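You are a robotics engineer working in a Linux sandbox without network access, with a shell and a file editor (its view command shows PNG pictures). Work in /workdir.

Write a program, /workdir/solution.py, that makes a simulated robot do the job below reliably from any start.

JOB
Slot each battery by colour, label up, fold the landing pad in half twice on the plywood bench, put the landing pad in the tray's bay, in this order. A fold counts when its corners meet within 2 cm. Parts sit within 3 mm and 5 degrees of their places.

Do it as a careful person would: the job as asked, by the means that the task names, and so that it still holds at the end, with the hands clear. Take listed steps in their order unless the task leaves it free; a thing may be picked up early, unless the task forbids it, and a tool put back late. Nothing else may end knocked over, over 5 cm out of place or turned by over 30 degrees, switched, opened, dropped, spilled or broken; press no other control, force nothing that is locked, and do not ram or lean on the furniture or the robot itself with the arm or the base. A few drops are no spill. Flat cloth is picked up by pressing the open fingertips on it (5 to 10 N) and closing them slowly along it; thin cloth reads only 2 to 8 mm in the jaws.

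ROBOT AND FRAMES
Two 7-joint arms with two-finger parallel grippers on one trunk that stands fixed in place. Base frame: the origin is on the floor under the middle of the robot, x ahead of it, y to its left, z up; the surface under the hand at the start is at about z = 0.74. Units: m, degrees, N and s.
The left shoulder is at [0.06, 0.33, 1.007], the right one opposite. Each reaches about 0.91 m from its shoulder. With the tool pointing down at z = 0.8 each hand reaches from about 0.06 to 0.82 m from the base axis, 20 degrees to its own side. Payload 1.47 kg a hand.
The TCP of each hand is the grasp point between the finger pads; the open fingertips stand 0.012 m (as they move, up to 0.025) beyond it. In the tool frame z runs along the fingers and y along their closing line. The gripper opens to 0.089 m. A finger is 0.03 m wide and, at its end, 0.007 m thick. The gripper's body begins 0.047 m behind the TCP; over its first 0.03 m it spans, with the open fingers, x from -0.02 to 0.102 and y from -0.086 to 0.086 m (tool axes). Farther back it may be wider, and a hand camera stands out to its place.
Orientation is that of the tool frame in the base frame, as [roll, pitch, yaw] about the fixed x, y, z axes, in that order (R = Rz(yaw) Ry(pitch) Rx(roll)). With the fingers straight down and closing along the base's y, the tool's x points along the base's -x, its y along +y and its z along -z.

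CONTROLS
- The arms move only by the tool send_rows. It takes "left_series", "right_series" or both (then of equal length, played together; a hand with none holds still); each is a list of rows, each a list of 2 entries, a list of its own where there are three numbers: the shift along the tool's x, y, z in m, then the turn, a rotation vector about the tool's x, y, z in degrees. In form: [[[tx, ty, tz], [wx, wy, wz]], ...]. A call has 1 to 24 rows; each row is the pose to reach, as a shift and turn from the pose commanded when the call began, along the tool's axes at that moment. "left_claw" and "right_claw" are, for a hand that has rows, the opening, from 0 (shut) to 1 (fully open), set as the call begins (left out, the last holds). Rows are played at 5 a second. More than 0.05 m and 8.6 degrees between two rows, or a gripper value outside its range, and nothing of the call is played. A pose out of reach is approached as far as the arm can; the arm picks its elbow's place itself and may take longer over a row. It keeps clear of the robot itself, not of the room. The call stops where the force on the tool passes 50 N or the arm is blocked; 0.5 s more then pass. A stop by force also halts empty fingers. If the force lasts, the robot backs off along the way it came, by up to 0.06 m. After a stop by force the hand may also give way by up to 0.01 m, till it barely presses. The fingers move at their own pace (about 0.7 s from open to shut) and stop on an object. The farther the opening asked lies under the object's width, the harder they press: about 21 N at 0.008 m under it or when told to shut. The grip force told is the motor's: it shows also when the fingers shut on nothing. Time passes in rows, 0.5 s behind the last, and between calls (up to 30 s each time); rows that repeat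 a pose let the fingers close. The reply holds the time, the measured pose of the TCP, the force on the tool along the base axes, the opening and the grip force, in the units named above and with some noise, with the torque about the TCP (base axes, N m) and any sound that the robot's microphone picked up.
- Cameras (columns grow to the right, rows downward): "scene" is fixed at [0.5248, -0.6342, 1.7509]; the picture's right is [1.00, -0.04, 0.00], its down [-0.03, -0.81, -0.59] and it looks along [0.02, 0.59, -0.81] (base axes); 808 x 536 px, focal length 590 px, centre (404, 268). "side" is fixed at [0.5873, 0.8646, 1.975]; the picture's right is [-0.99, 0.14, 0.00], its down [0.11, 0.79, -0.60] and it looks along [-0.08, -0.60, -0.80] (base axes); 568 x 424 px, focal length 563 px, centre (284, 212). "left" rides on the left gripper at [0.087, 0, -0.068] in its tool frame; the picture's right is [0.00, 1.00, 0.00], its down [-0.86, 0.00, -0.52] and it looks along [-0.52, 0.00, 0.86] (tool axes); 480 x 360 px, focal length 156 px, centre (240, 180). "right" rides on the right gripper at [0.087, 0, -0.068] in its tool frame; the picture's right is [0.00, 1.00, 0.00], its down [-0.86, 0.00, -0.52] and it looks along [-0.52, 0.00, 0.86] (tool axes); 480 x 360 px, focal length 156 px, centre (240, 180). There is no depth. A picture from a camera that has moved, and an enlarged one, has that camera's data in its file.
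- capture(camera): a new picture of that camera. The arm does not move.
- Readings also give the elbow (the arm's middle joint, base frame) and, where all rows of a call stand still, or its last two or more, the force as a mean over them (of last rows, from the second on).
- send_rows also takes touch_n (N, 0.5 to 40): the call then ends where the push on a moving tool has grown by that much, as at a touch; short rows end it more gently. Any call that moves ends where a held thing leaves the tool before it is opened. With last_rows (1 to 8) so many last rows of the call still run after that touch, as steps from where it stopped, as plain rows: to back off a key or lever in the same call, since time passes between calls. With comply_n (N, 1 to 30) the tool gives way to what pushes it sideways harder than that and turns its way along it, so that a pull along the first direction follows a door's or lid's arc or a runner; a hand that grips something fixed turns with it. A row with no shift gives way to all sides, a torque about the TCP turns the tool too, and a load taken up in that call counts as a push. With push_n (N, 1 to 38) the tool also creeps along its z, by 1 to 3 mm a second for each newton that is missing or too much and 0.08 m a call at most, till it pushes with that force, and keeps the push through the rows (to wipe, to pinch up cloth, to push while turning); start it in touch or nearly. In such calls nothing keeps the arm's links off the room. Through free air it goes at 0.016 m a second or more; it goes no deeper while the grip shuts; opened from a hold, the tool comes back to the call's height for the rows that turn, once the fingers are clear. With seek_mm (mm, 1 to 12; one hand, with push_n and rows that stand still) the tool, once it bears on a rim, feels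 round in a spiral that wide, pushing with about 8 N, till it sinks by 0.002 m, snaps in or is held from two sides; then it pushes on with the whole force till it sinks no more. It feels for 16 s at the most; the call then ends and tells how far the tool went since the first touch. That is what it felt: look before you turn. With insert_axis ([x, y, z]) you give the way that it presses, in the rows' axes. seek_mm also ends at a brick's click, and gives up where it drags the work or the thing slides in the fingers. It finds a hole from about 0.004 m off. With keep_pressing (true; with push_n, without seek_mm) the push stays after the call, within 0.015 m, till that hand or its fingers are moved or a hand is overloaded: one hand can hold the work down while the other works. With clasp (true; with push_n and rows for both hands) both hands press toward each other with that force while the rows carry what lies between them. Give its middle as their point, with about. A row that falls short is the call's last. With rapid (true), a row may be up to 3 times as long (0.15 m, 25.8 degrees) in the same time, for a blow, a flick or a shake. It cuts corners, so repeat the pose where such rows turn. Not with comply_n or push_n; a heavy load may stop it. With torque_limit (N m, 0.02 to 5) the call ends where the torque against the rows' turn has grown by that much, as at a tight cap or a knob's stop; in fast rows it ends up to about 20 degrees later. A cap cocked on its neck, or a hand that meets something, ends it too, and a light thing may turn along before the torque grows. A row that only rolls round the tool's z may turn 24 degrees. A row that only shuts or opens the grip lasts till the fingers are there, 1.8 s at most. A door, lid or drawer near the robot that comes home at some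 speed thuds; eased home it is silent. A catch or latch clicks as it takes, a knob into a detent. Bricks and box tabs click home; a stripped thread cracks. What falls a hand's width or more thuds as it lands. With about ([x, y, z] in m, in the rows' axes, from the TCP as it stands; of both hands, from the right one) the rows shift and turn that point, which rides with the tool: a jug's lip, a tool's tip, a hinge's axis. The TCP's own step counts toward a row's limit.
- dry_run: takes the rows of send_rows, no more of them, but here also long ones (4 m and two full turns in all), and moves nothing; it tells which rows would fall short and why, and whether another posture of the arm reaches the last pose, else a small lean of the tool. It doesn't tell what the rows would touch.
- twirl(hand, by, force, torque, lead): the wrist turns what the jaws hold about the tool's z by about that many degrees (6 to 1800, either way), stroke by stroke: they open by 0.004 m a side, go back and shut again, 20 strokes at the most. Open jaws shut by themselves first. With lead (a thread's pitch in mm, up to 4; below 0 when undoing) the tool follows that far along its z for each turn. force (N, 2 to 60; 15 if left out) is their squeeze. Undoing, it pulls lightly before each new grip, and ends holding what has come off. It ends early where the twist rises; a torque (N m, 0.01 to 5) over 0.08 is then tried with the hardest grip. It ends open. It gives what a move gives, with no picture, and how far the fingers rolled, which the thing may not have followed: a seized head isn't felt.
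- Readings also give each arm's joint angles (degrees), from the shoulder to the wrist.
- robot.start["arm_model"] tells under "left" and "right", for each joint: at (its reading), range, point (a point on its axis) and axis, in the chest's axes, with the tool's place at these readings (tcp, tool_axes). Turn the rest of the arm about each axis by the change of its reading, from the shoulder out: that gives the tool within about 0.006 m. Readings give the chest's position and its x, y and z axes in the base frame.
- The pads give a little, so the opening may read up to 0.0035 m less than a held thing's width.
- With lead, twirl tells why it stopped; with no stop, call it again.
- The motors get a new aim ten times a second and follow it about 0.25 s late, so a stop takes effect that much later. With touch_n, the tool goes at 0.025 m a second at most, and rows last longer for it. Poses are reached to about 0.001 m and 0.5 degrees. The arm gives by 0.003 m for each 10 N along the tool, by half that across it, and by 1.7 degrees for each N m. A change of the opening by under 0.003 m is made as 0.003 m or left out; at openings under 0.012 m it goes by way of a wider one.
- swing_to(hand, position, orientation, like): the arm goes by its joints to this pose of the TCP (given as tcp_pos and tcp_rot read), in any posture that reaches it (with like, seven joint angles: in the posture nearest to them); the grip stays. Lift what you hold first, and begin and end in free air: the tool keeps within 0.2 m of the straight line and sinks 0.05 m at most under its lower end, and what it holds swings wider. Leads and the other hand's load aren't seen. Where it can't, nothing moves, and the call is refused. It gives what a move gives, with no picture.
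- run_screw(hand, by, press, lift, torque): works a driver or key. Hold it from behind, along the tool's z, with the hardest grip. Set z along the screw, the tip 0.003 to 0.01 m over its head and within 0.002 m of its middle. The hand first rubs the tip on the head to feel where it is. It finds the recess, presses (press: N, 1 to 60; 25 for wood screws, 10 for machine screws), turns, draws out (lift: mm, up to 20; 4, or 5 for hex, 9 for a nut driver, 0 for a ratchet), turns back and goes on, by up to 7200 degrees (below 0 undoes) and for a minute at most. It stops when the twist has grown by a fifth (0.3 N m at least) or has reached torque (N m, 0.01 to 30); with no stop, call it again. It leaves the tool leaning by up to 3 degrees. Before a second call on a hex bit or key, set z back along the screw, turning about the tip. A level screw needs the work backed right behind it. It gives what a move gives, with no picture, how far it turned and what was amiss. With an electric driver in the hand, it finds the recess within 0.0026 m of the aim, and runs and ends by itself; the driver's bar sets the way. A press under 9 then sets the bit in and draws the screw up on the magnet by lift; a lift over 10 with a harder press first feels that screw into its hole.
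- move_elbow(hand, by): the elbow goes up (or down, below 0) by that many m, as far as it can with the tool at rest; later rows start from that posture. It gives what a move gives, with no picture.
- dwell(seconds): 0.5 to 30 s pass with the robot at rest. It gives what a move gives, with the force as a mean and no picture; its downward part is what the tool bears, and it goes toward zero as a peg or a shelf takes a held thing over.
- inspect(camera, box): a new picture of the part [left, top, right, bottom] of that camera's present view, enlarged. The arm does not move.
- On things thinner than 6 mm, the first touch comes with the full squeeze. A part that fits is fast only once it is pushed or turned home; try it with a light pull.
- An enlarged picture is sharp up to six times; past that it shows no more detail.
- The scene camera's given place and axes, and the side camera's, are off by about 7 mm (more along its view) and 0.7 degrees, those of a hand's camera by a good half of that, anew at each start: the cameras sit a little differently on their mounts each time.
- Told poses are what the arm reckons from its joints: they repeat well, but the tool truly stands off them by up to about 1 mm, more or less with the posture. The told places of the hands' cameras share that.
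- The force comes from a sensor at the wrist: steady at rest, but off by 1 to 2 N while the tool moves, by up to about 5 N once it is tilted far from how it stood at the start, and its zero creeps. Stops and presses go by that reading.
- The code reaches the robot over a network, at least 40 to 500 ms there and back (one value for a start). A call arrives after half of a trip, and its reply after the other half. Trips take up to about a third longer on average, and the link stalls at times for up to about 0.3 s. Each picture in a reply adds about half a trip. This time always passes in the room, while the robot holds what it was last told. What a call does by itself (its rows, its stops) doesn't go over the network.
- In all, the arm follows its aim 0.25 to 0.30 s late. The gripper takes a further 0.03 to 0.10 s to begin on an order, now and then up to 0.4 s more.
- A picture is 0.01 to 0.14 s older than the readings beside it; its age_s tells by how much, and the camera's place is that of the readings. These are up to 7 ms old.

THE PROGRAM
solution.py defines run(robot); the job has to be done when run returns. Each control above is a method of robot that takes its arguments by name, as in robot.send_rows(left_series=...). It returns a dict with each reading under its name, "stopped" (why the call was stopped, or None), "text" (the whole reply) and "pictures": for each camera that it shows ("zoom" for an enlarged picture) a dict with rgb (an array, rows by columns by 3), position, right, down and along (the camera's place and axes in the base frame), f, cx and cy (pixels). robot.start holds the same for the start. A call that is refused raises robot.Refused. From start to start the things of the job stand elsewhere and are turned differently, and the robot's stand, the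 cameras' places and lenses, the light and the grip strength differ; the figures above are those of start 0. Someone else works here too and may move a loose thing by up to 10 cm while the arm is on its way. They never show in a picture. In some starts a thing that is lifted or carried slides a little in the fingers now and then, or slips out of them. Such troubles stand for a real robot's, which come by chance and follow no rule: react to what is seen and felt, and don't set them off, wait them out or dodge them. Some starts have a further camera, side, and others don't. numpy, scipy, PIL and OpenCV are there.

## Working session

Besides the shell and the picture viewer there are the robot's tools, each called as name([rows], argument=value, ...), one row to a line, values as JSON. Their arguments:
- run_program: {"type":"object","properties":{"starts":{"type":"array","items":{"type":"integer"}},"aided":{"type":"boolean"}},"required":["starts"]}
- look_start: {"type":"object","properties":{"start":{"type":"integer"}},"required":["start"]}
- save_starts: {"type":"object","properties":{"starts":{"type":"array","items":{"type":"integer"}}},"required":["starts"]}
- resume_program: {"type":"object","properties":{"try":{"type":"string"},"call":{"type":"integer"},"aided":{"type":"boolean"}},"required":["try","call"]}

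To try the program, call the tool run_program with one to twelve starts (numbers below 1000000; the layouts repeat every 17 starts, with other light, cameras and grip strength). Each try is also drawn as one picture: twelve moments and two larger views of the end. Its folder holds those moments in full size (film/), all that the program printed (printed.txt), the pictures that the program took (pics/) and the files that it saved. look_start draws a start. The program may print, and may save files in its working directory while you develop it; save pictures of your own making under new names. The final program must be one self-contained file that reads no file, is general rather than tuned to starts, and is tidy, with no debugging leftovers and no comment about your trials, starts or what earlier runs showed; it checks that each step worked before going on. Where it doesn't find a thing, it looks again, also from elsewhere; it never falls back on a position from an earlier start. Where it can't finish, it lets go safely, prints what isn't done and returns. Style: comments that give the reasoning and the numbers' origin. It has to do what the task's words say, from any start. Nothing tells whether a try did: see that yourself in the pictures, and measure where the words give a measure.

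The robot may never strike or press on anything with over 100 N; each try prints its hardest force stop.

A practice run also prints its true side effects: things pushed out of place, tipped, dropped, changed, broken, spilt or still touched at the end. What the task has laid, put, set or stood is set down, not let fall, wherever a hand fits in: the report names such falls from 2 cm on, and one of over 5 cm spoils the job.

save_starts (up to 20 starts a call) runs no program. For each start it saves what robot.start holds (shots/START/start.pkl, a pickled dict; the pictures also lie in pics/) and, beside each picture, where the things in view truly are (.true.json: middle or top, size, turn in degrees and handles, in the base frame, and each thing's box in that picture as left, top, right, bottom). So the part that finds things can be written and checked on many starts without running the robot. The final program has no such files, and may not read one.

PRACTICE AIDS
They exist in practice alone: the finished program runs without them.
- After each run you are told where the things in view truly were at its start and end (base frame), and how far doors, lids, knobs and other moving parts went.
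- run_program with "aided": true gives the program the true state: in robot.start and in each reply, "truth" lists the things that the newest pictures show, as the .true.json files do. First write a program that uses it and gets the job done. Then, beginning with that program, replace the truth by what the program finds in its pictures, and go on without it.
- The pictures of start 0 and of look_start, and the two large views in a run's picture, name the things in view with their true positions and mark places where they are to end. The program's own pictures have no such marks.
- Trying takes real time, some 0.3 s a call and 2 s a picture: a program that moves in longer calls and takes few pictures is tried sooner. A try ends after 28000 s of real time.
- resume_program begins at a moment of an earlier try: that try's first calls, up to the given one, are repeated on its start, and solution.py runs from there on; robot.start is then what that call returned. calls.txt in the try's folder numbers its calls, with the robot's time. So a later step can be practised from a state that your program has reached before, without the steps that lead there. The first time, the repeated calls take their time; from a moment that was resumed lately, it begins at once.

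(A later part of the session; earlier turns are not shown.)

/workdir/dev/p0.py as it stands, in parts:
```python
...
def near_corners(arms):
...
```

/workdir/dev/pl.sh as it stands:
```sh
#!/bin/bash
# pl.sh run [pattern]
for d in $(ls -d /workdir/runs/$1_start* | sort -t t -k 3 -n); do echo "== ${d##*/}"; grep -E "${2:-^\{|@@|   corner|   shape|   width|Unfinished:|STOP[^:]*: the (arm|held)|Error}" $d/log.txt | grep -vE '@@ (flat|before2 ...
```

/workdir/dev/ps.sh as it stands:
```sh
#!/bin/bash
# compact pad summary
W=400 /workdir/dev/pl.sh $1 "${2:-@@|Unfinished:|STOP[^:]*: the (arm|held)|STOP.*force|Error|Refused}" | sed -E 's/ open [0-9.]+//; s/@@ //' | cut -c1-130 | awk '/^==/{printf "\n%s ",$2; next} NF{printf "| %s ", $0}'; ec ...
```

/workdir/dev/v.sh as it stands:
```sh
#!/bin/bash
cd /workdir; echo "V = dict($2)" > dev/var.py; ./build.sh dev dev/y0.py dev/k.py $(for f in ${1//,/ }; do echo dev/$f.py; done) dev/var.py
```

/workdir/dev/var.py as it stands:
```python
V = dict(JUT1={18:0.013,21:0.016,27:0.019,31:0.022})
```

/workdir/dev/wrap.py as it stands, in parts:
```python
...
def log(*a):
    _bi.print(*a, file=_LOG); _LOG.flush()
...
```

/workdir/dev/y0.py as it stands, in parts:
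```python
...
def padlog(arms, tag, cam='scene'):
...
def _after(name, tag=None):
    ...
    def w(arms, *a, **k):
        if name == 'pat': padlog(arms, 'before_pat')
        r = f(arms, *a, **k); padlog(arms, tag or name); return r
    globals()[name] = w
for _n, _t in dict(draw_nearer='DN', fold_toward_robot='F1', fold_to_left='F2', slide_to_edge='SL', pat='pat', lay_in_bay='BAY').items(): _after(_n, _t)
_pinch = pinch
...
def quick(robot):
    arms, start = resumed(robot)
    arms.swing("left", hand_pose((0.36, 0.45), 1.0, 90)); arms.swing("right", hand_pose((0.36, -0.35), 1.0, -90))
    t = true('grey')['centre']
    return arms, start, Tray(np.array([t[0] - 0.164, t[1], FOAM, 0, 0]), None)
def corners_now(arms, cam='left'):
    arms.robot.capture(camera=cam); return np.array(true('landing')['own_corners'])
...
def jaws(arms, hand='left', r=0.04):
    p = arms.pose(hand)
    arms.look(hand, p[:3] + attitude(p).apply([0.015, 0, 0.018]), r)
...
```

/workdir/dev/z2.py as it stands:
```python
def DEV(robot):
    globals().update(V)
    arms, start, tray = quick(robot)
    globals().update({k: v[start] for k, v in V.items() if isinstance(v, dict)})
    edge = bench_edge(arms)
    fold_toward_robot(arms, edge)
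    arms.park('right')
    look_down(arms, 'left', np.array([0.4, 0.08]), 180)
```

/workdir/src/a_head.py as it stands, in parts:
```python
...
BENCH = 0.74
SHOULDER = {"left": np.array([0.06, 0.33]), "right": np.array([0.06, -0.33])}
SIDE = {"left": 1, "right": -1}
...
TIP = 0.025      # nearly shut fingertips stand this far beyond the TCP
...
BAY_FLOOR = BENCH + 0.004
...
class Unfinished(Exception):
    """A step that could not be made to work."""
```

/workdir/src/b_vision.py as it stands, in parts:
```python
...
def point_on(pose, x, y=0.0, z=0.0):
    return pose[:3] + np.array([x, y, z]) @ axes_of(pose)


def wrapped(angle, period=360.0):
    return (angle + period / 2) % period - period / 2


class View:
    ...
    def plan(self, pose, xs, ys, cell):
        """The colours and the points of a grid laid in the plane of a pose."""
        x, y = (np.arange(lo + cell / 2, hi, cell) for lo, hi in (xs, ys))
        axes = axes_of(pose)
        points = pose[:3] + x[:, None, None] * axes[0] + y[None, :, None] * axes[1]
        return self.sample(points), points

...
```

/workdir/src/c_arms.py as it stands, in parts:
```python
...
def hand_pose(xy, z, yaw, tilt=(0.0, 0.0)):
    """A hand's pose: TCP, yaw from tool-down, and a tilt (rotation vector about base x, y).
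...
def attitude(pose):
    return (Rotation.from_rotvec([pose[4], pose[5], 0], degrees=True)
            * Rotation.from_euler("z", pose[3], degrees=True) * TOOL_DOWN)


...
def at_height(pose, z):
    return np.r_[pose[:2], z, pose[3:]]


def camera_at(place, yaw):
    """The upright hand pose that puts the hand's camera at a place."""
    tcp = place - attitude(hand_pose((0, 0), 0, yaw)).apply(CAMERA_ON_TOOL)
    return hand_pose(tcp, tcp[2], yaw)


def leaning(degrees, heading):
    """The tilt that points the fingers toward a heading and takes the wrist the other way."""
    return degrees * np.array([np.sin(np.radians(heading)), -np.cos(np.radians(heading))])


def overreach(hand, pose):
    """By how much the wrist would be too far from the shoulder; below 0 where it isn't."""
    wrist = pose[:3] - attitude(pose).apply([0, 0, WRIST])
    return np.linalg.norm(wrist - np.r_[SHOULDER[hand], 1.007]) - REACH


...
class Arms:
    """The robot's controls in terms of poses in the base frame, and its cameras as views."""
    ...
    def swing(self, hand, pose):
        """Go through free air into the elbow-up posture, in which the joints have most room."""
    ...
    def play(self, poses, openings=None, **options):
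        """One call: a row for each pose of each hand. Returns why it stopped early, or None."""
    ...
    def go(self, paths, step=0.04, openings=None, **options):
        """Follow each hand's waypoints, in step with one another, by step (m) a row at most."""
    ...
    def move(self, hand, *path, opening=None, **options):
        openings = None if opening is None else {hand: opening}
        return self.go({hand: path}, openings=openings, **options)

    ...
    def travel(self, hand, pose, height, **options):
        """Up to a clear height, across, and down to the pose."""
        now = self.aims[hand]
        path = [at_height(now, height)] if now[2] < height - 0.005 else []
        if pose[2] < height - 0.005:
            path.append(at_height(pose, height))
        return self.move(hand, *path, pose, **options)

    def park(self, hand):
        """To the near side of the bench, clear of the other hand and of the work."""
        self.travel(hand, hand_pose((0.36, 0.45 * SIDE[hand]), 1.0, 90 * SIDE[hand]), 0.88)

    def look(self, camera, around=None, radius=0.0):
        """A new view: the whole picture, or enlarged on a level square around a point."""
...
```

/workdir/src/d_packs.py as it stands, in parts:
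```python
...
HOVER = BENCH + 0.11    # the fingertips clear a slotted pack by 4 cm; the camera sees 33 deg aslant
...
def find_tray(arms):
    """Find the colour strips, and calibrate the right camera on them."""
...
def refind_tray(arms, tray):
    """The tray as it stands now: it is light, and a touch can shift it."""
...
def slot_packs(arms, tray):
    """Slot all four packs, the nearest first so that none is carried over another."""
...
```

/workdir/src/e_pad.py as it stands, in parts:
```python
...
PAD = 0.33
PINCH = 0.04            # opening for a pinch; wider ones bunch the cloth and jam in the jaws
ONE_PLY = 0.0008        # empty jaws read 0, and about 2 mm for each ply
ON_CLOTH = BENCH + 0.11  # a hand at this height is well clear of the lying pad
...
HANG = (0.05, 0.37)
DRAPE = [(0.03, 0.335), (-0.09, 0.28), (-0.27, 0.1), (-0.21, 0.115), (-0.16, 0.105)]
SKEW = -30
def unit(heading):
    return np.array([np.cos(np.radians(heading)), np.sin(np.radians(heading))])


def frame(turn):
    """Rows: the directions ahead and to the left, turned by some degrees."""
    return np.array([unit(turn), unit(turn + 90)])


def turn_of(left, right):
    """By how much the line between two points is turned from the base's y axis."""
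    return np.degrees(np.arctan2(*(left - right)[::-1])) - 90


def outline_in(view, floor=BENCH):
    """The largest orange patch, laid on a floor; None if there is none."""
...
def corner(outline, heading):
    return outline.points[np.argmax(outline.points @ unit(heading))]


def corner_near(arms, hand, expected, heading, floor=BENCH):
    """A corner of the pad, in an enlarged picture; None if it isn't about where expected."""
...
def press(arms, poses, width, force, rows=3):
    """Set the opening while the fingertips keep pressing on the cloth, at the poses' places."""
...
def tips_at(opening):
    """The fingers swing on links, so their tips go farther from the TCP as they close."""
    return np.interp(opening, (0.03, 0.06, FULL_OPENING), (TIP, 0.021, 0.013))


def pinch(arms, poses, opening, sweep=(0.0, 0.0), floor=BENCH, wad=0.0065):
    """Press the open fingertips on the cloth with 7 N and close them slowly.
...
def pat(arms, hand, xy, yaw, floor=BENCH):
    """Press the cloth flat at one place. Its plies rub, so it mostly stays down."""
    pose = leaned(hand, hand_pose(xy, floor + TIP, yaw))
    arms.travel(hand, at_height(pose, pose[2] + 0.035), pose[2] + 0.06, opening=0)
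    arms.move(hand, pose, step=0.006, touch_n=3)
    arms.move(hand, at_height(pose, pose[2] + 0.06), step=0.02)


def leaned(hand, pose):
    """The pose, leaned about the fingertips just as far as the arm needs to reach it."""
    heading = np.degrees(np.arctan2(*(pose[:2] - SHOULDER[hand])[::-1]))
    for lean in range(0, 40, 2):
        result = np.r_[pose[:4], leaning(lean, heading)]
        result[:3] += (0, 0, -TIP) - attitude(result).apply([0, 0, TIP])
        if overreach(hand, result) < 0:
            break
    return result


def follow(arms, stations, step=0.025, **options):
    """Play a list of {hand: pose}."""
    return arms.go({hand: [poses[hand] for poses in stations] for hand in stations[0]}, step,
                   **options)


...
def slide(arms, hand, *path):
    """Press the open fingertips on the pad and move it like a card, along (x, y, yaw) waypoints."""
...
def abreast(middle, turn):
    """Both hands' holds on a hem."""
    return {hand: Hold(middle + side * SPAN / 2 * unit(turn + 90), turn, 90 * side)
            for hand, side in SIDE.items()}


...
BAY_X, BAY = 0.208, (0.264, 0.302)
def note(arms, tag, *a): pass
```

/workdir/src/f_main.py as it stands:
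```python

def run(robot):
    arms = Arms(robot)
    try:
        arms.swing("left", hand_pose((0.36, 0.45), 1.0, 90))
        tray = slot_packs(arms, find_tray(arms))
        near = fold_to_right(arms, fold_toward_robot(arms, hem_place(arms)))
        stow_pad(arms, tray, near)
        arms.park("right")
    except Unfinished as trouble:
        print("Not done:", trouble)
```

View /tmp/a.png

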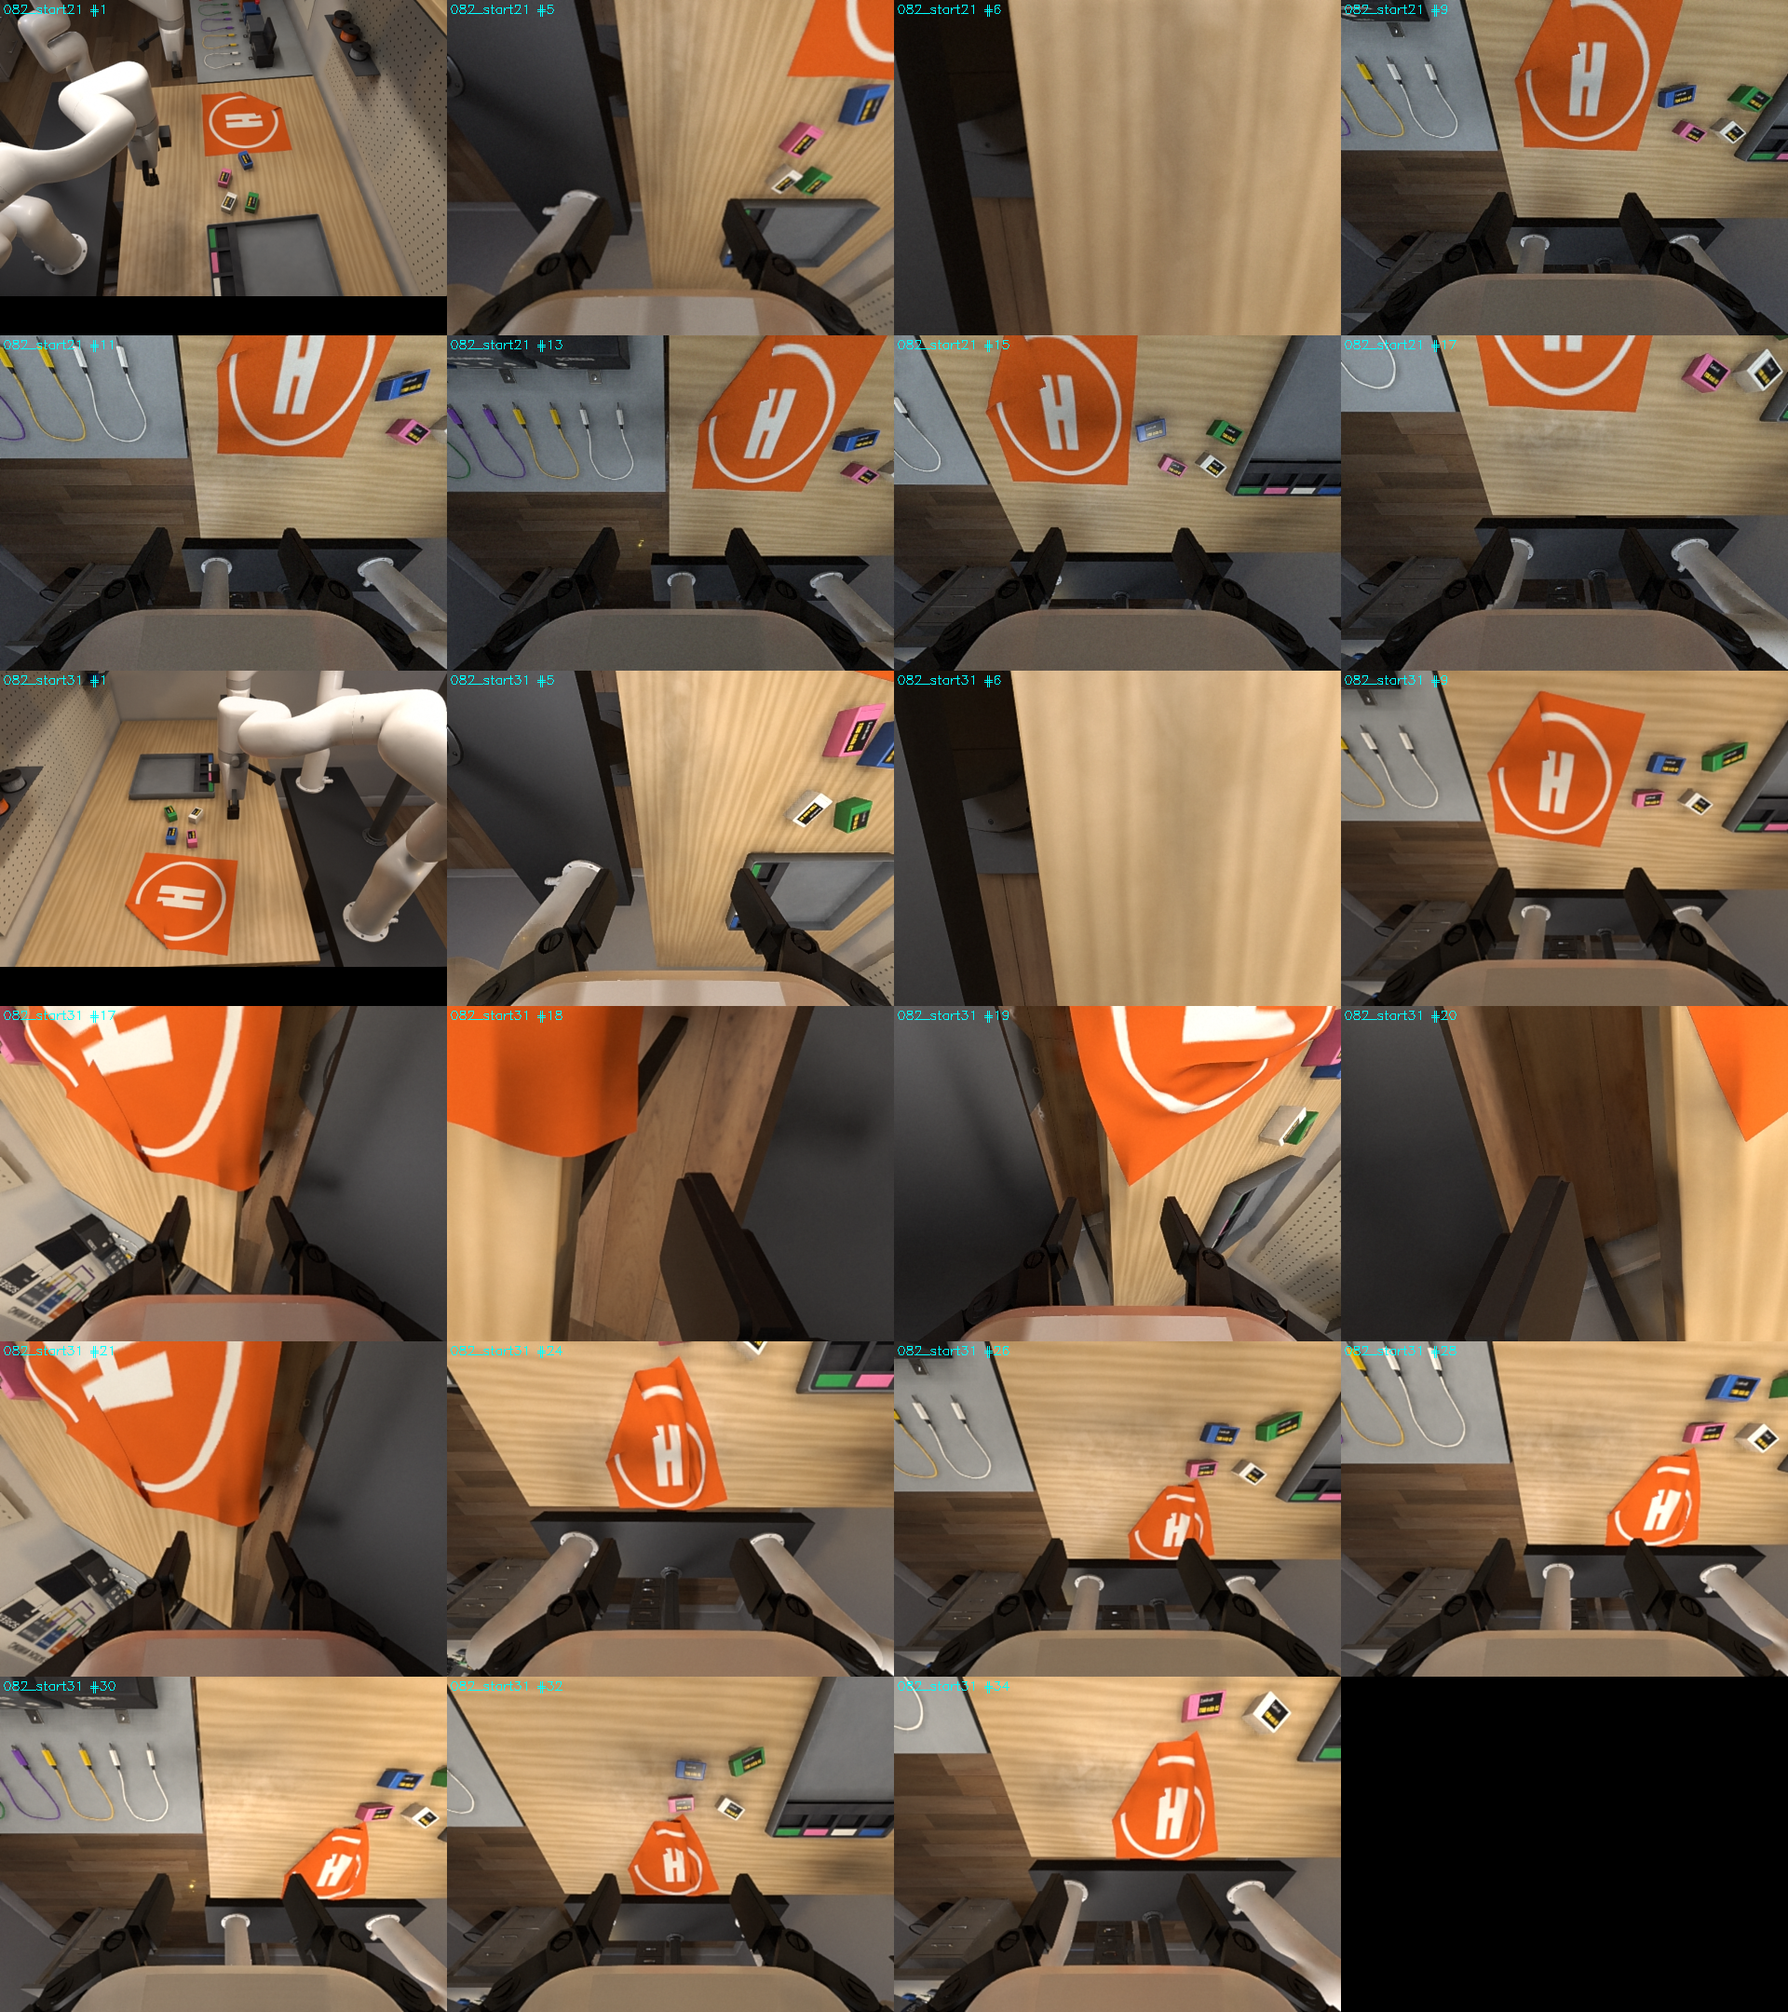

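```bash
cd /workdir && cp src/e_pad.py dev/e_pad_edge1.txt && python - <<'EOF'
s=open('dev/e_pad_v7.txt').read()
head=s[:s.index('def draw_nearer')]
body='''def slide(arms, hand, *path, opening=0.08, floor=BENCH):
    """Press the fingertips on the pad with 5 N and move it like a card, along (xy, yaw) stops."""
    poses = [leaned(hand, hand_pose(xy, floor + tips_at(opening) + 0.008, yaw)) for xy, yaw in path]
    arms.travel(hand, at_height(poses[0], poses[0][2] + 0.035), ON_CLOTH, opening=opening)
    arms.move(hand, poses[0], step=0.01)
    press(arms, {hand: poses[0]}, opening, 5)
    sunk = poses[0][2] - arms.aims[hand][2]
    arms.move(hand, *[at_height(pose, pose[2] - sunk) for pose in poses[1:]], step=0.015, push_n=5)
    arms.aims[hand][2] = arms.pose(hand)[2]
    arms.move(hand, at_height(arms.aims[hand], ON_CLOTH), step=0.02)


def holding(arms, hands):
    return min(arms.width(hand) for hand in hands) > ONE_PLY


def release(arms, hands, opening=0.035):
    """Let go of cloth that lies just under the fingertips, and lift the hands off it."""
    arms.play({hand: [arms.aims[hand]] * 3 for hand in hands}, dict.fromkeys(hands, opening))
    arms.go({hand: [at_height(arms.aims[hand], ON_CLOTH)] for hand in hands}, step=0.02)


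def take_near_corners(arms):
    """Pinch both near corners and lift them a little. Returns how far apart the hands are."""
    for _ in range(6):
        corners = near_corners(arms)
        turn = turn_of(*corners)
        if overreach("right", hand_pose(corners[1], BENCH + TIP, 0)) > -0.02:
            # Drawn by a corner along its diagonal, the pad stays flat.
            slide(arms, "left", *[(corners[1] + way * unit(turn - 135), 180) for way in (-0.03, 0.07)],
                  opening=0)
            continue
        follow(arms, [grips_at(corners, (0, 0), 0, z) for z in (0.9, 0.83)], 0.04,
               openings=dict.fromkeys(SIDE, PINCH))
        corners = [corner_near(arms, hand, expected, turn + 135 * SIDE[hand])
                   for hand, expected in zip(SIDE, corners)]
        if not any(seen is None for seen in corners):
            # The outer finger stands on the bench and scoops the edge up; the fingers' sides
            # are flush with the pad's sides.
            poses = grips_at(corners, (0.015, 0.015), IN1, 0.8)
            follow(arms, [poses])
            pinch(arms, poses, PINCH)
            follow(arms, [poses], 0.02)
            if holding(arms, SIDE):
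                return np.linalg.norm(poses["left"][:2] - poses["right"][:2])
            follow(arms, [grips_at(corners, (0.015, 0.015), IN1, BENCH + 0.03)], 0.01)
            release(arms, SIDE)
        arms.park("right")
    raise Unfinished("I can't pick up the landing pad")


def drape(arms, hem, span):
    """Hang the held pad up and lay its lower half on the bench. Returns the two lying corners."""
    x, y = frame(SKEW)

    def station(ahead, z):
        poses = abreast(hem + ahead * x + span / 2 * y, hem + ahead * x - span / 2 * y, z)
        return {hand: leaned(hand, pose) for hand, pose in poses.items()}

    follow(arms, [station(*HANG)], 0.035)
    arms.robot.dwell(seconds=1)
    follow(arms, [station(*place) for place in DRAPE])
    outlines = [outline_in(arms.look(hand)) for hand in SIDE]
    if None in outlines or not holding(arms, SIDE):
        raise Unfinished("the landing pad slipped")
    # The held part is in the air and seems wider than it is; 150 degrees picks the lying corner.
    return np.array([corner(outline, SKEW + 150 * side)
                     for outline, side in zip(outlines, SIDE.values())])


def bench_edge(arms):
    """The x of the bench's near edge, before the middle of the robot."""
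    arms.travel("right", camera_at(np.array([0.3, -0.02, BENCH + 0.3]), -90), HOVER)
    view = arms.look("right", np.array([0.27, -0.07, BENCH]), (0.11, 0.04))
    rgb, points = view.plan(np.array([0, 0, BENCH, 0, 0]), (0.17, 0.37), (-0.1, -0.04), 0.001)
    arms.park("right")
    # Floor and stand are less than half as bright as plywood.
    profile = np.nanmedian(rgb[..., 1], axis=1)
    return points[np.flatnonzero(profile < 0.65 * np.nanmedian(profile[-40:])).max(initial=0), 0, 0]


def fold_toward_robot(arms, edge):
    """The first fold. Returns the outline of the strip that it makes.

    The pad is hung up by its near corners, which also lets a turned-over corner fall open, draped
    on the bench, and the held corners are laid on the other two.
    """
    span = take_near_corners(arms)
    corners = drape(arms, np.array([edge + 0.02, -0.01]) + PAD / 2 * unit(SKEW + 90), span)
    note(arms, "draped", corners)
    inward = (np.linalg.norm(corners[0] - corners[1]) - span) / 2 + LAND1[2]
    # The pinched hem stands up in the jaws, and falls out ahead of them as they open.
    ahead = np.array(LAND1[:2])
    follow(arms, [grips_at(corners, ahead + 0.03, inward, 0.82),
                  grips_at(corners, ahead, inward, 0.79)])
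    follow(arms, [grips_at(corners, ahead, inward, BENCH + TIP + 0.017)], 0.006)
    release(arms, SIDE)
    arms.park("right")
    if PAT1:
        for tip, side in zip(corners, (1, -1)):
            pat(arms, "left", tip + 0.016 * unit(SKEW - 45 * side), 90 + SKEW)
    return look_down(arms, "left", corners.mean(axis=0) + PAD / 4 * unit(SKEW), 180)


class Hold(namedtuple("Hold", "hand root heading")):
    """Cloth held by its faces: it leaves the fingertips at root and runs on toward heading."""

    def pose(self, back, height, slant, width=0.004):
        """The hand leaning toward the heading, its lower finger's tip behind and above the root."""
        side = SIDE[self.hand]
        pose = hand_pose(self.root - back * unit(self.heading), BENCH + height,
                         self.heading + 90 * side, leaning(slant, self.heading))
        pose[:3] += attitude(pose).apply([0, -side * width / 2, -tips_at(width)])
        return leaned(self.hand, pose) if overreach(self.hand, pose) > 0 else pose


def shows_cloth(arms, hand, xy):
    """Whether there is cloth on the bench within a centimetre of a point."""
    outline = outline_in(arms.look(hand, np.r_[xy, BENCH], 0.05))
    return outline is not None and np.linalg.norm(outline.points - xy, axis=1).min() < 0.008


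def take_corners(arms, hand, pad, heading, goal, new_heading):
    """Slide the pad till its stacked corners jut over the bench's edge; take them by their faces.

    The pad lies toward heading from them, and is turned to new_heading; goal is on the edge.
    Returns the hold, how deep the corners lie in the jaws, and the pad's outline as it lay.
    """
    side, aim = SIDE[hand], goal - JUT * unit(new_heading)
    for _ in range(6):
        heading += wrapped(pad.turn + 45 - heading, 90)
        tip = corner(pad, heading + 180)
        hold = Hold(hand, tip + (goal[0] - tip[0]) / unit(heading)[0] * unit(heading), heading)
        if np.linalg.norm(tip - aim) < 0.015:
            arms.travel(hand, hold.pose(0.04, 0.03, 28, W2), ON_CLOTH, opening=W2)
            seen = corner_near(arms, hand, tip, heading + 180, BENCH - 0.003)
            tip = tip if seen is None else seen
            jut = (goal[0] - tip[0]) / unit(heading)[0]
            hold = hold._replace(root=tip + jut * unit(heading))
            note(arms, "jut", jut)
            if abs(jut - JUT) < 0.005:
                if scoop_up(arms, hold, jut):
                    return hold, jut, pad
                lay_down(arms, hold, 45)
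                pad = look_down(arms, hand, pad.middle, 180 * side)
                continue
        stops = [(tip, heading), (aim + 0.03 * unit(new_heading), new_heading), (aim, new_heading)]
        if np.linalg.norm(tip - aim) < 0.06:
            del stops[1]
        # The fingertips press 5 and 13 cm from the corners, the nearer one 3 cm from the edge.
        slide(arms, hand, *[(xy + 0.09 * unit(way), way + 90 * side) for xy, way in stops])
        near = aim + (pad.middle - tip) @ frame(new_heading - heading)
        pad, heading = look_down(arms, hand, near, 180 * side), new_heading
    raise Unfinished("I can't take hold of the landing pad's corners")


def scoop_up(arms, hold, jut):
    """Bring the lower finger up under the jutting corners and shut the jaws. True if all came."""
    hand = hold.hand
    arms.move(hand, hold.pose(jut + 0.01, 0.004, 28, W2), hold.pose(jut - 0.006, -0.024, 28, W2),
              step=0.01)
    arms.move(hand, hold.pose(jut - 0.007, -0.005, 35, W2), hold.pose(jut - 0.012, 0.006, 45, W2),
              hold.pose(0.001, 0.004, 45, W2), step=0.005)
    for width in (0.04, 0.02, 0):
        arms.play({hand: [hold.pose(0.001, 0.004, 45, width)] * 2}, {hand: width})
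    return holding(arms, [hand])


def lay_down(arms, hold, slant, height=0.017):
    """Open the jaws just over the place, and draw the lower finger out from under the cloth."""
    hand = hold.hand
    arms.move(hand, hold.pose(0, height, slant), step=0.006)
    arms.play({hand: [hold.pose(0, height, slant, width) for width in (0.012, 0.022, 0.022)]},
              {hand: 0.022})
    arms.move(hand, hold.pose(0.03, height + 0.04, slant, 0.022),
              hold.pose(0.03, 0.1, slant, 0.022), step=0.01)


def fold_to_left(arms, strip, edge):
    """The second fold: the strip's right end is laid on its left end. Returns the pad's outline."""
    hold, depth, strip = take_corners(arms, "left", strip, SKEW + 45, np.array([edge, -0.025]),
                                      SKEW + 45)
    turn = hold.heading - 45
    x, y = frame(turn)
    tip, target = hold.root - depth * unit(hold.heading), corner(strip, turn + 135)
    spine_end = corner(strip, turn - 45)
    arms.travel("right", hand_pose(spine_end - 0.015 * x + 0.015 * y, 0.83, turn - 180), ON_CLOTH,
                opening=PINCH)
    seen = corner_near(arms, "right", spine_end, turn - 45)
    spine_end = spine_end if seen is None else seen
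    grip = hand_pose(spine_end - 0.016 * x + 0.015 * y, 0.8, turn - 180)
    arms.move("right", grip)
    pinch(arms, {"right": grip}, PINCH, PINCH / 2 * y)
    first = dict(arms.aims)

    def landing():
        root = target + (depth + LAND2[0]) * unit(turn - 45) + LAND2[1] * x + LAND2[2] * y
        return Hold("left", root, turn - 45)

    def station(part, rise):
        last = {"left": landing().pose(0, 0.033, SLANT),
                "right": hand_pose(target + (grip[:2] - tip) @ x * x - LAND3 * y,
                                   BENCH + TIP + 0.035, turn - 180)}
        return {hand: first[hand] + part * (last[hand] - first[hand]) + (0, 0, rise, 0, 0, 0)
                for hand in SIDE}

    follow(arms, [station(0.05, 0.03), station(0.25, 0.075), station(0.5, 0.085),
                  station(0.75, 0.06)], 0.02)
    seen = corner_near(arms, "left", target, turn + 135)
    target = target if seen is None else seen
    follow(arms, [station(1, 0)], 0.02)
    follow(arms, [{"left": landing().pose(0, 0.017, SLANT), "right": station(1, -0.013)["right"]}],
           0.006)
    release(arms, ["right"])
    lay_down(arms, landing(), SLANT)
    arms.park("right")
    if PAT2:
        pat(arms, "left", target + 0.02 * unit(turn - 45), turn + 45)
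    pad = look_down(arms, "left", target + PAD / 4 * (x - y), 180)
    arms.park("left")
    return pad


def lay_in_bay(arms, tray, pad, edge):
    """Carry the folded pad by its four corners, and draw it into the bay so that it trails flat."""
    hold, depth, _ = take_corners(arms, "right", pad, SKEW - 45, np.array([edge, 0.0]), 0)
    hanging = PAD / np.sqrt(2) - depth
    heading = tray.pose[3] + BAYHEAD
    middle = point_on(tray.pose, BAY_X + BAY_AIM[0], BAY_AIM[1])[:2]
    end = Hold("right", middle - (PAD / np.sqrt(8) - depth - 0.003) * unit(heading), heading)
    floor = BAY_FLOOR - BENCH
    # High enough to clear the slotted packs, whose tops are 49 mm over the bench, by 25 mm.
    high = 0.049 + 0.025 + hanging
    arms.move("right", hold.pose(-0.04, 0.06, 35), hold.pose(-0.12, 0.17, 15),
              hold.pose(-0.18, high, 0), step=0.02)
    arms.move("right", end.pose(-TOUCH, high, 0), step=0.03)
    arms.move("right", end.pose(-TOUCH, floor + hanging + 0.02, 0),
              end.pose(0.08 - TOUCH, floor + hanging - 0.02, 0), end.pose(-0.07, floor + 0.08, SL3),
              end.pose(-0.035, floor + 0.025, SL3), end.pose(0, floor + 0.017, SL3), step=0.015)
    lay_down(arms, end, SL3, floor + 0.017)
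    pad = look_down(arms, "right", middle, -180, BAY_FLOOR)
    if PAT3:
        pat(arms, "right", corner(pad, heading + 180) + 0.02 * unit(heading), heading - 90, BAY_FLOOR)
        pad = look_down(arms, "right", middle, -180, BAY_FLOOR)
    return pad


def lies_in_bay(tray, outline):
    x, y = ((outline.points - tray.pose[:2]) @ frame(tray.pose[3]).T).T
    return np.abs(x - BAY_X).max() < BAY[0] / 2 and np.abs(y).max() < BAY[1] / 2


IN1, JUT, SLANT, W2 = 0.015, 0.02, 35, 0.065
LAND1, LAND2, LAND3 = (0.029, 0.025, -0.003), (0.005, 0, -0.004), 0.04
BAYHEAD, TOUCH, SL3, BAY_AIM = -45, 0.275, 20, (-0.01, 0.0)
BAY_X, BAY = 0.208, (0.264, 0.302)
PAT1, PAT2, PAT3 = 1, 1, 1
def note(arms, tag, *a): pass
'''
head=head.replace('''def leaned(hand, pose):
    """The pose, leaned about the fingertips just as far as the arm needs to reach it."""
    heading = np.degrees(np.arctan2(*(pose[:2] - SHOULDER[hand])[::-1]))
    for lean in range(0, 40, 2):
        result = np.r_[pose[:4], leaning(lean, heading)]
        result[:3] += (0, 0, -TIP) - attitude(result).apply([0, 0, TIP])
''','''def leaned(hand, pose):
    """The pose, leaned about the fingertips just as far as the arm needs to reach it."""
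    heading = np.degrees(np.arctan2(*(pose[:2] - SHOULDER[hand])[::-1]))
    for lean in range(0, 50, 2):
        result = pose + np.r_[np.zeros(4), leaning(lean, heading)]
        result[:3] += attitude(pose).apply([0, 0, TIP]) - attitude(result).apply([0, 0, TIP])
''')
body=body.replace('return leaned(self.hand, pose) if overreach(self.hand, pose) > 0 else pose','return leaned(self.hand, pose)')
open('src/e_pad.py','w').write(head+body)
open('src/f_main.py','w').write('''

def run(robot):
    arms = Arms(robot)
    try:
        arms.swing("left", hand_pose((0.36, 0.45), 1.0, 90))
        tray = slot_packs(arms, find_tray(arms))
        edge = bench_edge(arms)
        pad = fold_to_left(arms, fold_toward_robot(arms, edge), edge)
        lay_in_bay(arms, refind_tray(arms, tray), pad, edge)
        arms.park("right")
    except Unfinished as trouble:
        print("Not done:", trouble)
''')
EOF
python - <<'EOF'
import re
p='/workdir/dev/y0.py'; s=open(p).read()
s=s[:s.index('def note(')]
s+='''def note(arms, tag, a=None):
    if 'truth' not in PROXY.start: return
    mm = lambda p: (np.array(p) * 1000).round().astype(int).tolist()
    if tag == 'draped':
        C = corners_now(arms, 'left'); log('@@ drape err', mm(a[0] - C[3, :2]), mm(a[1] - C[2, :2]), 'len', mm(np.linalg.norm(a[0] - a[1])))
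    elif tag == 'jut': log('@@ jut', mm(a))
    else: padlog(arms, tag, 'right')
_scoop = scoop_up
def scoop_up(arms, hold, jut):
    r = _scoop(arms, hold, jut); log('@@ sw', round(1000 * arms.width(hold.hand), 1)); return r
_ld = look_down
def look_down(*a, **k):
    o = _ld(*a, **k); log('   shape', o.middle, o.size, round(o.turn, 1), round(o.area / np.prod(o.size), 3)); return o
'''
s=s.replace("dict(draw_nearer='DN', fold_toward_robot='F1', fold_to_left='F2', slide_to_edge='SL', pat='pat', lay_in_bay='BAY')","dict(fold_toward_robot='F1', fold_to_left='F2', slide='SL', pat=None, lay_in_bay='BAY')")
s=s.replace("""        if name == 'pat': padlog(arms, 'before_pat')
        r = f(arms, *a, **k); padlog(arms, tag or name); return r""","""        if name == 'pat': padlog(arms, 'prepat')
        r = f(arms, *a, **k)
        if tag: padlog(arms, tag)
        return r""")
open(p,'w').write(s)
open('/workdir/dev/z2.py','w').write('''def DEV(robot):
    globals().update(V)
    arms, start, tray = quick(robot)
    globals().update({k: v[start] for k, v in V.items() if isinstance(v, dict)})
    edge = bench_edge(arms)
    pad = fold_to_left(arms, fold_toward_robot(arms, edge), edge)
    lay_in_bay(arms, tray, pad, edge)
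    arms.park('right')
''')
EOF
dev/v.sh z2 ""
```

```text
(no output)
```

run_program(starts=[18,22,26,31], aided=true)

```text
start 18: the program ran to its end; ended at 212 s after 127 calls; force stops 0; side effects: none; picture: runs/083_start18/film.png
truly, at the start (base frame, m): green flight pack middle [0.621, -0.187, 0.756], turned -103.0 degrees; pink flight pack middle [0.532, -0.118, 0.756], turned -58.0 degrees; white flight pack middle [0.527, -0.215, 0.756], turned -88.0 degrees; blue flight pack middle [0.633, -0.062, 0.756], turned -109.0 degrees; landing pad middle [0.607, 0.151, 0.741], its own corners [[0.469, 0.335, 0.741], [0.428, 0.01, 0.741], [0.757, -0.026, 0.741], [0.668, 0.167, 0.741]], 88% lying open; plywood bench top [0.625, -0.325, 0.74], turned -90.0 degrees; tray's bay top [0.714, -0.45, 0.744], turned -90.0 degrees; grey field tray middle [0.67, -0.45, 0.758], turned -90.0 degrees
truly, at the end (base frame, m): green flight pack middle [0.621, -0.187, 0.756], turned -103.0 degrees; pink flight pack middle [0.532, -0.118, 0.756], turned -58.0 degrees; white flight pack middle [0.527, -0.215, 0.756], turned -88.0 degrees; blue flight pack middle [0.633, -0.062, 0.756], turned -109.0 degrees; landing pad middle [0.695, -0.446, 0.75], its own corners [[0.616, -0.361, 0.746], [0.628, -0.366, 0.751], [0.62, -0.372, 0.749], [0.615, -0.36, 0.745]], 27% lying open; plywood bench top [0.625, -0.325, 0.74], turned -90.0 degrees; tray's bay top [0.714, -0.45, 0.744], turned -90.0 degrees; grey field tray middle [0.67, -0.45, 0.758], turned -90.0 degrees; white lead middle [0.6, 0.535, 0.742]; yellow lead middle [0.6, 0.68, 0.742]

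start 22: the program ran to its end; ended at 257 s after 131 calls; force stops 0; side effects: none; picture: runs/083_start22/film.png
truly, at the start (base frame, m): green flight pack middle [0.632, -0.166, 0.756], turned -82.0 degrees; pink flight pack middle [0.542, -0.04, 0.756], turned -106.0 degrees; white flight pack middle [0.557, -0.144, 0.756], turned -87.0 degrees; blue flight pack middle [0.64, -0.029, 0.756], turned -72.0 degrees; landing pad middle [0.617, 0.171, 0.741], its own corners [[0.452, 0.332, 0.741], [0.462, 0.005, 0.741], [0.792, 0.02, 0.741], [0.674, 0.196, 0.741]], 89% lying open; plywood bench top [0.625, -0.275, 0.74], turned -90.0 degrees; tray's bay top [0.714, -0.4, 0.744], turned -90.0 degrees; grey field tray middle [0.67, -0.4, 0.758], turned -90.0 degrees
truly, at the end (base frame, m): green flight pack middle [0.632, -0.166, 0.756], turned -82.0 degrees; pink flight pack middle [0.542, -0.04, 0.756], turned -106.0 degrees; white flight pack middle [0.557, -0.144, 0.756], turned -87.0 degrees; blue flight pack middle [0.64, -0.029, 0.756], turned -72.0 degrees; landing pad middle [0.715, -0.412, 0.759], its own corners [[0.622, -0.309, 0.746], [0.65, -0.367, 0.745], [0.609, -0.338, 0.745], [0.654, -0.418, 0.745]], 23% lying open; plywood bench top [0.625, -0.275, 0.74], turned -90.0 degrees; tray's bay top [0.714, -0.4, 0.744], turned -90.0 degrees; grey field tray middle [0.67, -0.4, 0.758], turned -90.0 degrees; white lead middle [0.6, 0.585, 0.742]; white plug middle [0.698, 0.545, 0.746], turned -90.0 degrees; yellow lead middle [0.6, 0.73, 0.742]

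start 26: the program ran to its end; ended at 248 s after 133 calls; force stops 0; side effects: none; picture: runs/083_start26/film.png
truly, at the start (base frame, m): green flight pack middle [0.628, -0.166, 0.756], turned -98.0 degrees; pink flight pack middle [0.574, -0.06, 0.756], turned -69.0 degrees; white flight pack middle [0.532, -0.152, 0.756], turned -82.0 degrees; blue flight pack middle [0.639, -0.023, 0.756], turned -81.0 degrees; landing pad middle [0.697, 0.206, 0.741], its own corners [[0.58, 0.405, 0.741], [0.503, 0.086, 0.741], [0.825, 0.014, 0.741], [0.759, 0.216, 0.741]], 88% lying open; plywood bench top [0.625, -0.275, 0.74], turned -90.0 degrees; tray's bay top [0.714, -0.4, 0.744], turned -90.0 degrees; grey field tray middle [0.67, -0.4, 0.758], turned -90.0 degrees
truly, at the end (base frame, m): green flight pack middle [0.628, -0.166, 0.756], turned -98.0 degrees; pink flight pack middle [0.574, -0.06, 0.756], turned -69.0 degrees; white flight pack middle [0.532, -0.152, 0.756], turned -82.0 degrees; blue flight pack middle [0.639, -0.023, 0.756], turned -81.0 degrees; landing pad middle [0.694, -0.382, 0.754], its own corners [[0.616, -0.305, 0.753], [0.632, -0.31, 0.756], [0.622, -0.31, 0.751], [0.608, -0.305, 0.745]], 23% lying open; plywood bench top [0.625, -0.275, 0.74], turned -90.0 degrees; tray's bay top [0.714, -0.4, 0.744], turned -90.0 degrees; grey field tray middle [0.67, -0.4, 0.758], turned -90.0 degrees; white lead middle [0.6, 0.585, 0.742]; white plug middle [0.698, 0.545, 0.746], turned -90.0 degrees; yellow lead middle [0.6, 0.73, 0.742]

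start 31: the program ran to its end; ended at 226 s after 125 calls; force stops 0; side effects: none; picture: runs/083_start31/film.png
truly, at the start (base frame, m): green flight pack middle [0.667, -0.139, 0.756], turned -65.0 degrees; pink flight pack middle [0.577, -0.002, 0.756], turned -84.0 degrees; white flight pack middle [0.567, -0.124, 0.756], turned -118.0 degrees; blue flight pack middle [0.652, -0.018, 0.756], turned -95.0 degrees; landing pad middle [0.6, 0.225, 0.741], its own corners [[0.468, 0.414, 0.741], [0.416, 0.091, 0.741], [0.743, 0.043, 0.741], [0.661, 0.239, 0.741]], 88% lying open; plywood bench top [0.625, -0.275, 0.74], turned -90.0 degrees; tray's bay top [0.714, -0.4, 0.744], turned -90.0 degrees; grey field tray middle [0.67, -0.4, 0.758], turned -90.0 degrees
truly, at the end (base frame, m): green flight pack middle [0.667, -0.139, 0.756], turned -65.0 degrees; pink flight pack middle [0.577, -0.002, 0.756], turned -84.0 degrees; white flight pack middle [0.567, -0.124, 0.756], turned -118.0 degrees; blue flight pack middle [0.652, -0.018, 0.756], turned -95.0 degrees; landing pad middle [0.704, -0.39, 0.754], its own corners [[0.616, -0.311, 0.745], [0.622, -0.326, 0.752], [0.621, -0.327, 0.747], [0.617, -0.311, 0.745]], 19% lying open; plywood bench top [0.625, -0.275, 0.74], turned -90.0 degrees; tray's bay top [0.714, -0.4, 0.744], turned -90.0 degrees; grey field tray middle [0.67, -0.4, 0.758], turned -90.0 degrees; white lead middle [0.6, 0.585, 0.742]; white plug middle [0.698, 0.545, 0.746], turned -90.0 degrees
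```

```bash
cd /workdir && dev/ps.sh 083
```

```text
083_start18 | edge 221.5 | w 3.6 5.2 | drape err [0,-3] [4,0] len 330 | prepat R [9,4,4] L [6,1,0] C2 [247,-23,741] C3 [414,267,741] | #38 62.7  [pat<fold_toward_robot<DEV] {touch_n: 3} l: [0.4178,0.2487,0.7662] [179.8,0.2,-120.1] F[0.0,0.0,0.8] w0.0/20.5 STOP row  | prepat R [9,4,4] L [0,2,1] C2 [247,-23,741] C3 [414,267,741] | F1 R [5,2,1] L [0,2,1] C2 [247,-23,741] C3 [414,267,741] | SL R [5,2,3] L [-1,2,0] C2 [199,-29,737] C3 [388,253,741] | jut 21 | sw 2.3 | w 5.6 | prepat C0 [-3,3,0] C1 [-2,-18,24] C2 [-1,-8,20] MAX 32 xy 21 C3 [385,248,741] top 0.782 | #88 137.7  [pat<fold_to_left<DEV] {touch_n: 3} l: [0.39,0.2294,0.7676] [179.9,-0.2,-168.1] F[0.6,-0.1,2.3] w0.0/20.2 STOP row 6 (l | F2 C0 [-3,3,0] C1 [-6,-15,8] C2 [-5,-4,3] MAX 20 xy 18 C3 [386,248,741] top 0.781 | SL C0 [-3,2,1] C1 [-3,-6,9] C2 [-5,-7,2] MAX 12 xy 9 C3 [206,-2,739] top 0.779 | jut 18 | sw 3.6 | prepat C0 [1,-1,1] C1 [14,-6,11] C2 [6,-13,9] MAX 19 xy 16 C3 [615,-360,745] top 0.781 | #122 204.8  [pat<lay_in_bay<DEV] {touch_n: 3} r: [0.6335,-0.378,0.7719] [179.8,-0.1,45.1] F[-0.4,-0.4,1.4] w0.0/21.0 STOP row 6 (r | BAY C0 [1,-1,1] C1 [13,-5,6] C2 [5,-12,4] MAX 16 xy 14 C3 [615,-360,745] top 0.781 
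083_start22 | edge 218.5 | w 2.4 2.4 | drape err [-98,-38] [1,2] len 227 | prepat R [42,-32,4] L [-47,-20,6] C2 [215,-5,740] C3 [460,221,741] | #38 70.3  [pat<fold_toward_robot<DEV] {touch_n: 3} l: [0.376,0.1705,0.7659] [179.9,0.2,-119.7] F[-0.3,0.0,0.8] w0.0/19.7 STOP row  | prepat R [42,-32,4] L [-50,-20,5] C2 [215,-5,740] C3 [460,221,741] | #42 77.7  [pat<fold_toward_robot<DEV] {touch_n: 3} l: [0.271,-0.004,0.7654] [180.0,-0.2,-120.2] F[0.0,0.4,1.7] w0.0/19.7 STOP row  | F1 R [36,-32,1] L [-50,-20,5] C2 [215,-5,740] C3 [460,221,741] | SL R [38,-29,2] L [-53,-22,1] C2 [201,-27,738] C3 [433,219,741] | jut 18 | sw 1.6 | w 9.1 | prepat C0 [-56,-22,0] C1 [-8,4,8] C2 [-52,-30,24] MAX 65 xy 60 C3 [433,220,741] top 0.777 | #92 168.0  [pat<fold_to_left<DEV] {touch_n: 3} l: [0.378,0.2041,0.7668] [-179.9,0.1,-168.2] F[0.5,0.1,2.8] w0.0/22.6 STOP row 6 (l | F2 C0 [-57,-20,0] C1 [-8,4,9] C2 [-70,-44,1] MAX 83 xy 83 C3 [434,219,741] top 0.775 | SL C0 [-55,-28,0] C1 [-11,3,10] C2 [-66,-52,0] MAX 84 xy 84 C3 [221,58,741] top 0.767 | jut 18 | sw 2.4 | prepat C0 [-9,110,15] C1 [7,51,0] C2 [-28,87,7] MAX 111 xy 110 C3 [654,-418,745] top 0.8 | #126 248.1  [pat<lay_in_bay<DEV] {touch_n: 3} r: [0.6354,-0.3243,0.7704] [179.9,0.0,45.0] F[-0.3,-0.1,1.1] w0.0/22.4 STOP row 6 (r | BAY C0 [-10,113,1] C1 [6,51,0] C2 [-28,87,0] MAX 114 xy 114 C3 [654,-418,745] top 0.8 
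083_start26 | edge 221.5 | w 3.6 4.0 | drape err [3,-1] [4,1] len 331 | prepat R [16,5,1] L [12,-6,16] C2 [247,-22,741] C3 [417,267,741] | #38 67.2  [pat<fold_toward_robot<DEV] {touch_n: 3} l: [0.4241,0.2502,0.7665] [180.0,-0.1,-120.2] F[-0.1,0.3,0.6] w0.0/19.8 STOP ro | prepat R [16,5,1] L [6,0,9] C2 [247,-22,741] C3 [417,267,741] | #42 74.8  [pat<fold_toward_robot<DEV] {touch_n: 3} l: [0.2698,-0.017,0.7669] [179.8,0.2,-119.6] F[0.0,0.6,1.2] w0.0/19.5 STOP row  | F1 R [15,4,1] L [6,0,9] C2 [247,-23,741] C3 [417,267,741] | SL R [14,4,3] L [2,-3,9] C2 [199,-31,739] C3 [385,254,741] | jut 21 | sw 2.4 | w 6.4 | prepat C0 [0,-2,11] C1 [8,-15,27] C2 [7,-5,26] MAX 32 xy 17 C3 [383,251,741] top 0.776 | #86 151.5  [pat<fold_to_left<DEV] {touch_n: 3} l: [0.3981,0.2343,0.7677] [179.9,0.0,-167.3] F[0.7,-0.1,1.8] w0.0/18.4 STOP row 6 ( | F2 C0 [-1,-1,9] C1 [9,-5,9] C2 [1,3,10] MAX 14 xy 11 C3 [384,251,741] top 0.774 | SL C0 [-3,0,6] C1 [8,2,7] C2 [-4,1,8] MAX 12 xy 12 C3 [204,14,740] top 0.768 | SL C0 [-3,0,6] C1 [9,2,10] C2 [-5,1,8] MAX 14 xy 14 C3 [206,0,740] top 0.767 | jut 16 | sw 4.0 | prepat C0 [6,-3,12] C1 [21,-7,14] C2 [11,-6,9] MAX 26 xy 22 C3 [611,-305,749] top 0.795 | #128 239.6  [pat<lay_in_bay<DEV] {touch_n: 3} r: [0.6278,-0.32,0.7727] [-180.0,0.0,44.9] F[0.0,0.1,1.6] w0.0/19.4 STOP row 6 (righ | BAY C0 [8,0,8] C1 [24,-5,11] C2 [14,-5,6] MAX 27 xy 25 C3 [608,-305,745] top 0.795 
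083_start31 | edge 221.5 | w 4.0 2.8 | drape err [1,-2] [4,-1] len 332 | prepat R [17,6,1] L [7,0,0] C2 [240,-28,741] C3 [411,263,741] | #38 64.3  [pat<fold_toward_robot<DEV] {touch_n: 3} l: [0.4142,0.2459,0.7665] [-180.0,-0.1,-120.1] F[-0.2,0.5,0.9] w0.0/18.4 STOP r | prepat R [17,6,1] L [0,1,1] C2 [240,-28,741] C3 [411,262,741] | #42 71.0  [pat<fold_toward_robot<DEV] {touch_n: 3} l: [0.2702,-0.0279,0.7666] [179.8,0.2,-119.9] F[-0.1,0.1,1.2] w0.0/18.2 STOP ro | F1 R [15,6,1] L [0,2,1] C2 [240,-29,741] C3 [411,262,741] | SL R [14,6,4] L [0,1,1] C2 [198,-30,738] C3 [387,255,741] | jut 23 | sw 2.8 | w 6.0 | prepat C0 [-2,3,0] C1 [1,-26,22] C2 [-1,-13,23] MAX 36 xy 29 C3 [385,250,741] top 0.774 | #86 144.8  [pat<fold_to_left<DEV] {touch_n: 3} l: [0.3902,0.2296,0.7678] [180.0,0.0,-168.1] F[0.2,0.7,2.5] w0.0/16.5 STOP row 6 (l | F2 C0 [-2,2,0] C1 [0,-23,9] C2 [-6,-12,5] MAX 27 xy 25 C3 [386,250,741] top 0.776 | SL C0 [-3,2,0] C1 [2,-4,5] C2 [-4,-12,3] MAX 14 xy 14 C3 [206,8,740] top 0.768 | jut 16 | sw 3.6 | prepat C0 [-1,0,3] C1 [7,-16,14] C2 [4,-16,10] MAX 22 xy 17 C3 [617,-311,745] top 0.785 | #120 218.2  [pat<lay_in_bay<DEV] {touch_n: 3} r: [0.6355,-0.3268,0.7715] [179.9,0.3,45.1] F[-0.5,-0.2,1.2] w0.0/18.9 STOP row 6 (r | BAY C0 [-1,0,0] C1 [4,-15,7] C2 [3,-16,2] MAX 18 xy 17 C3 [617,-311,745] top 0.785 
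```

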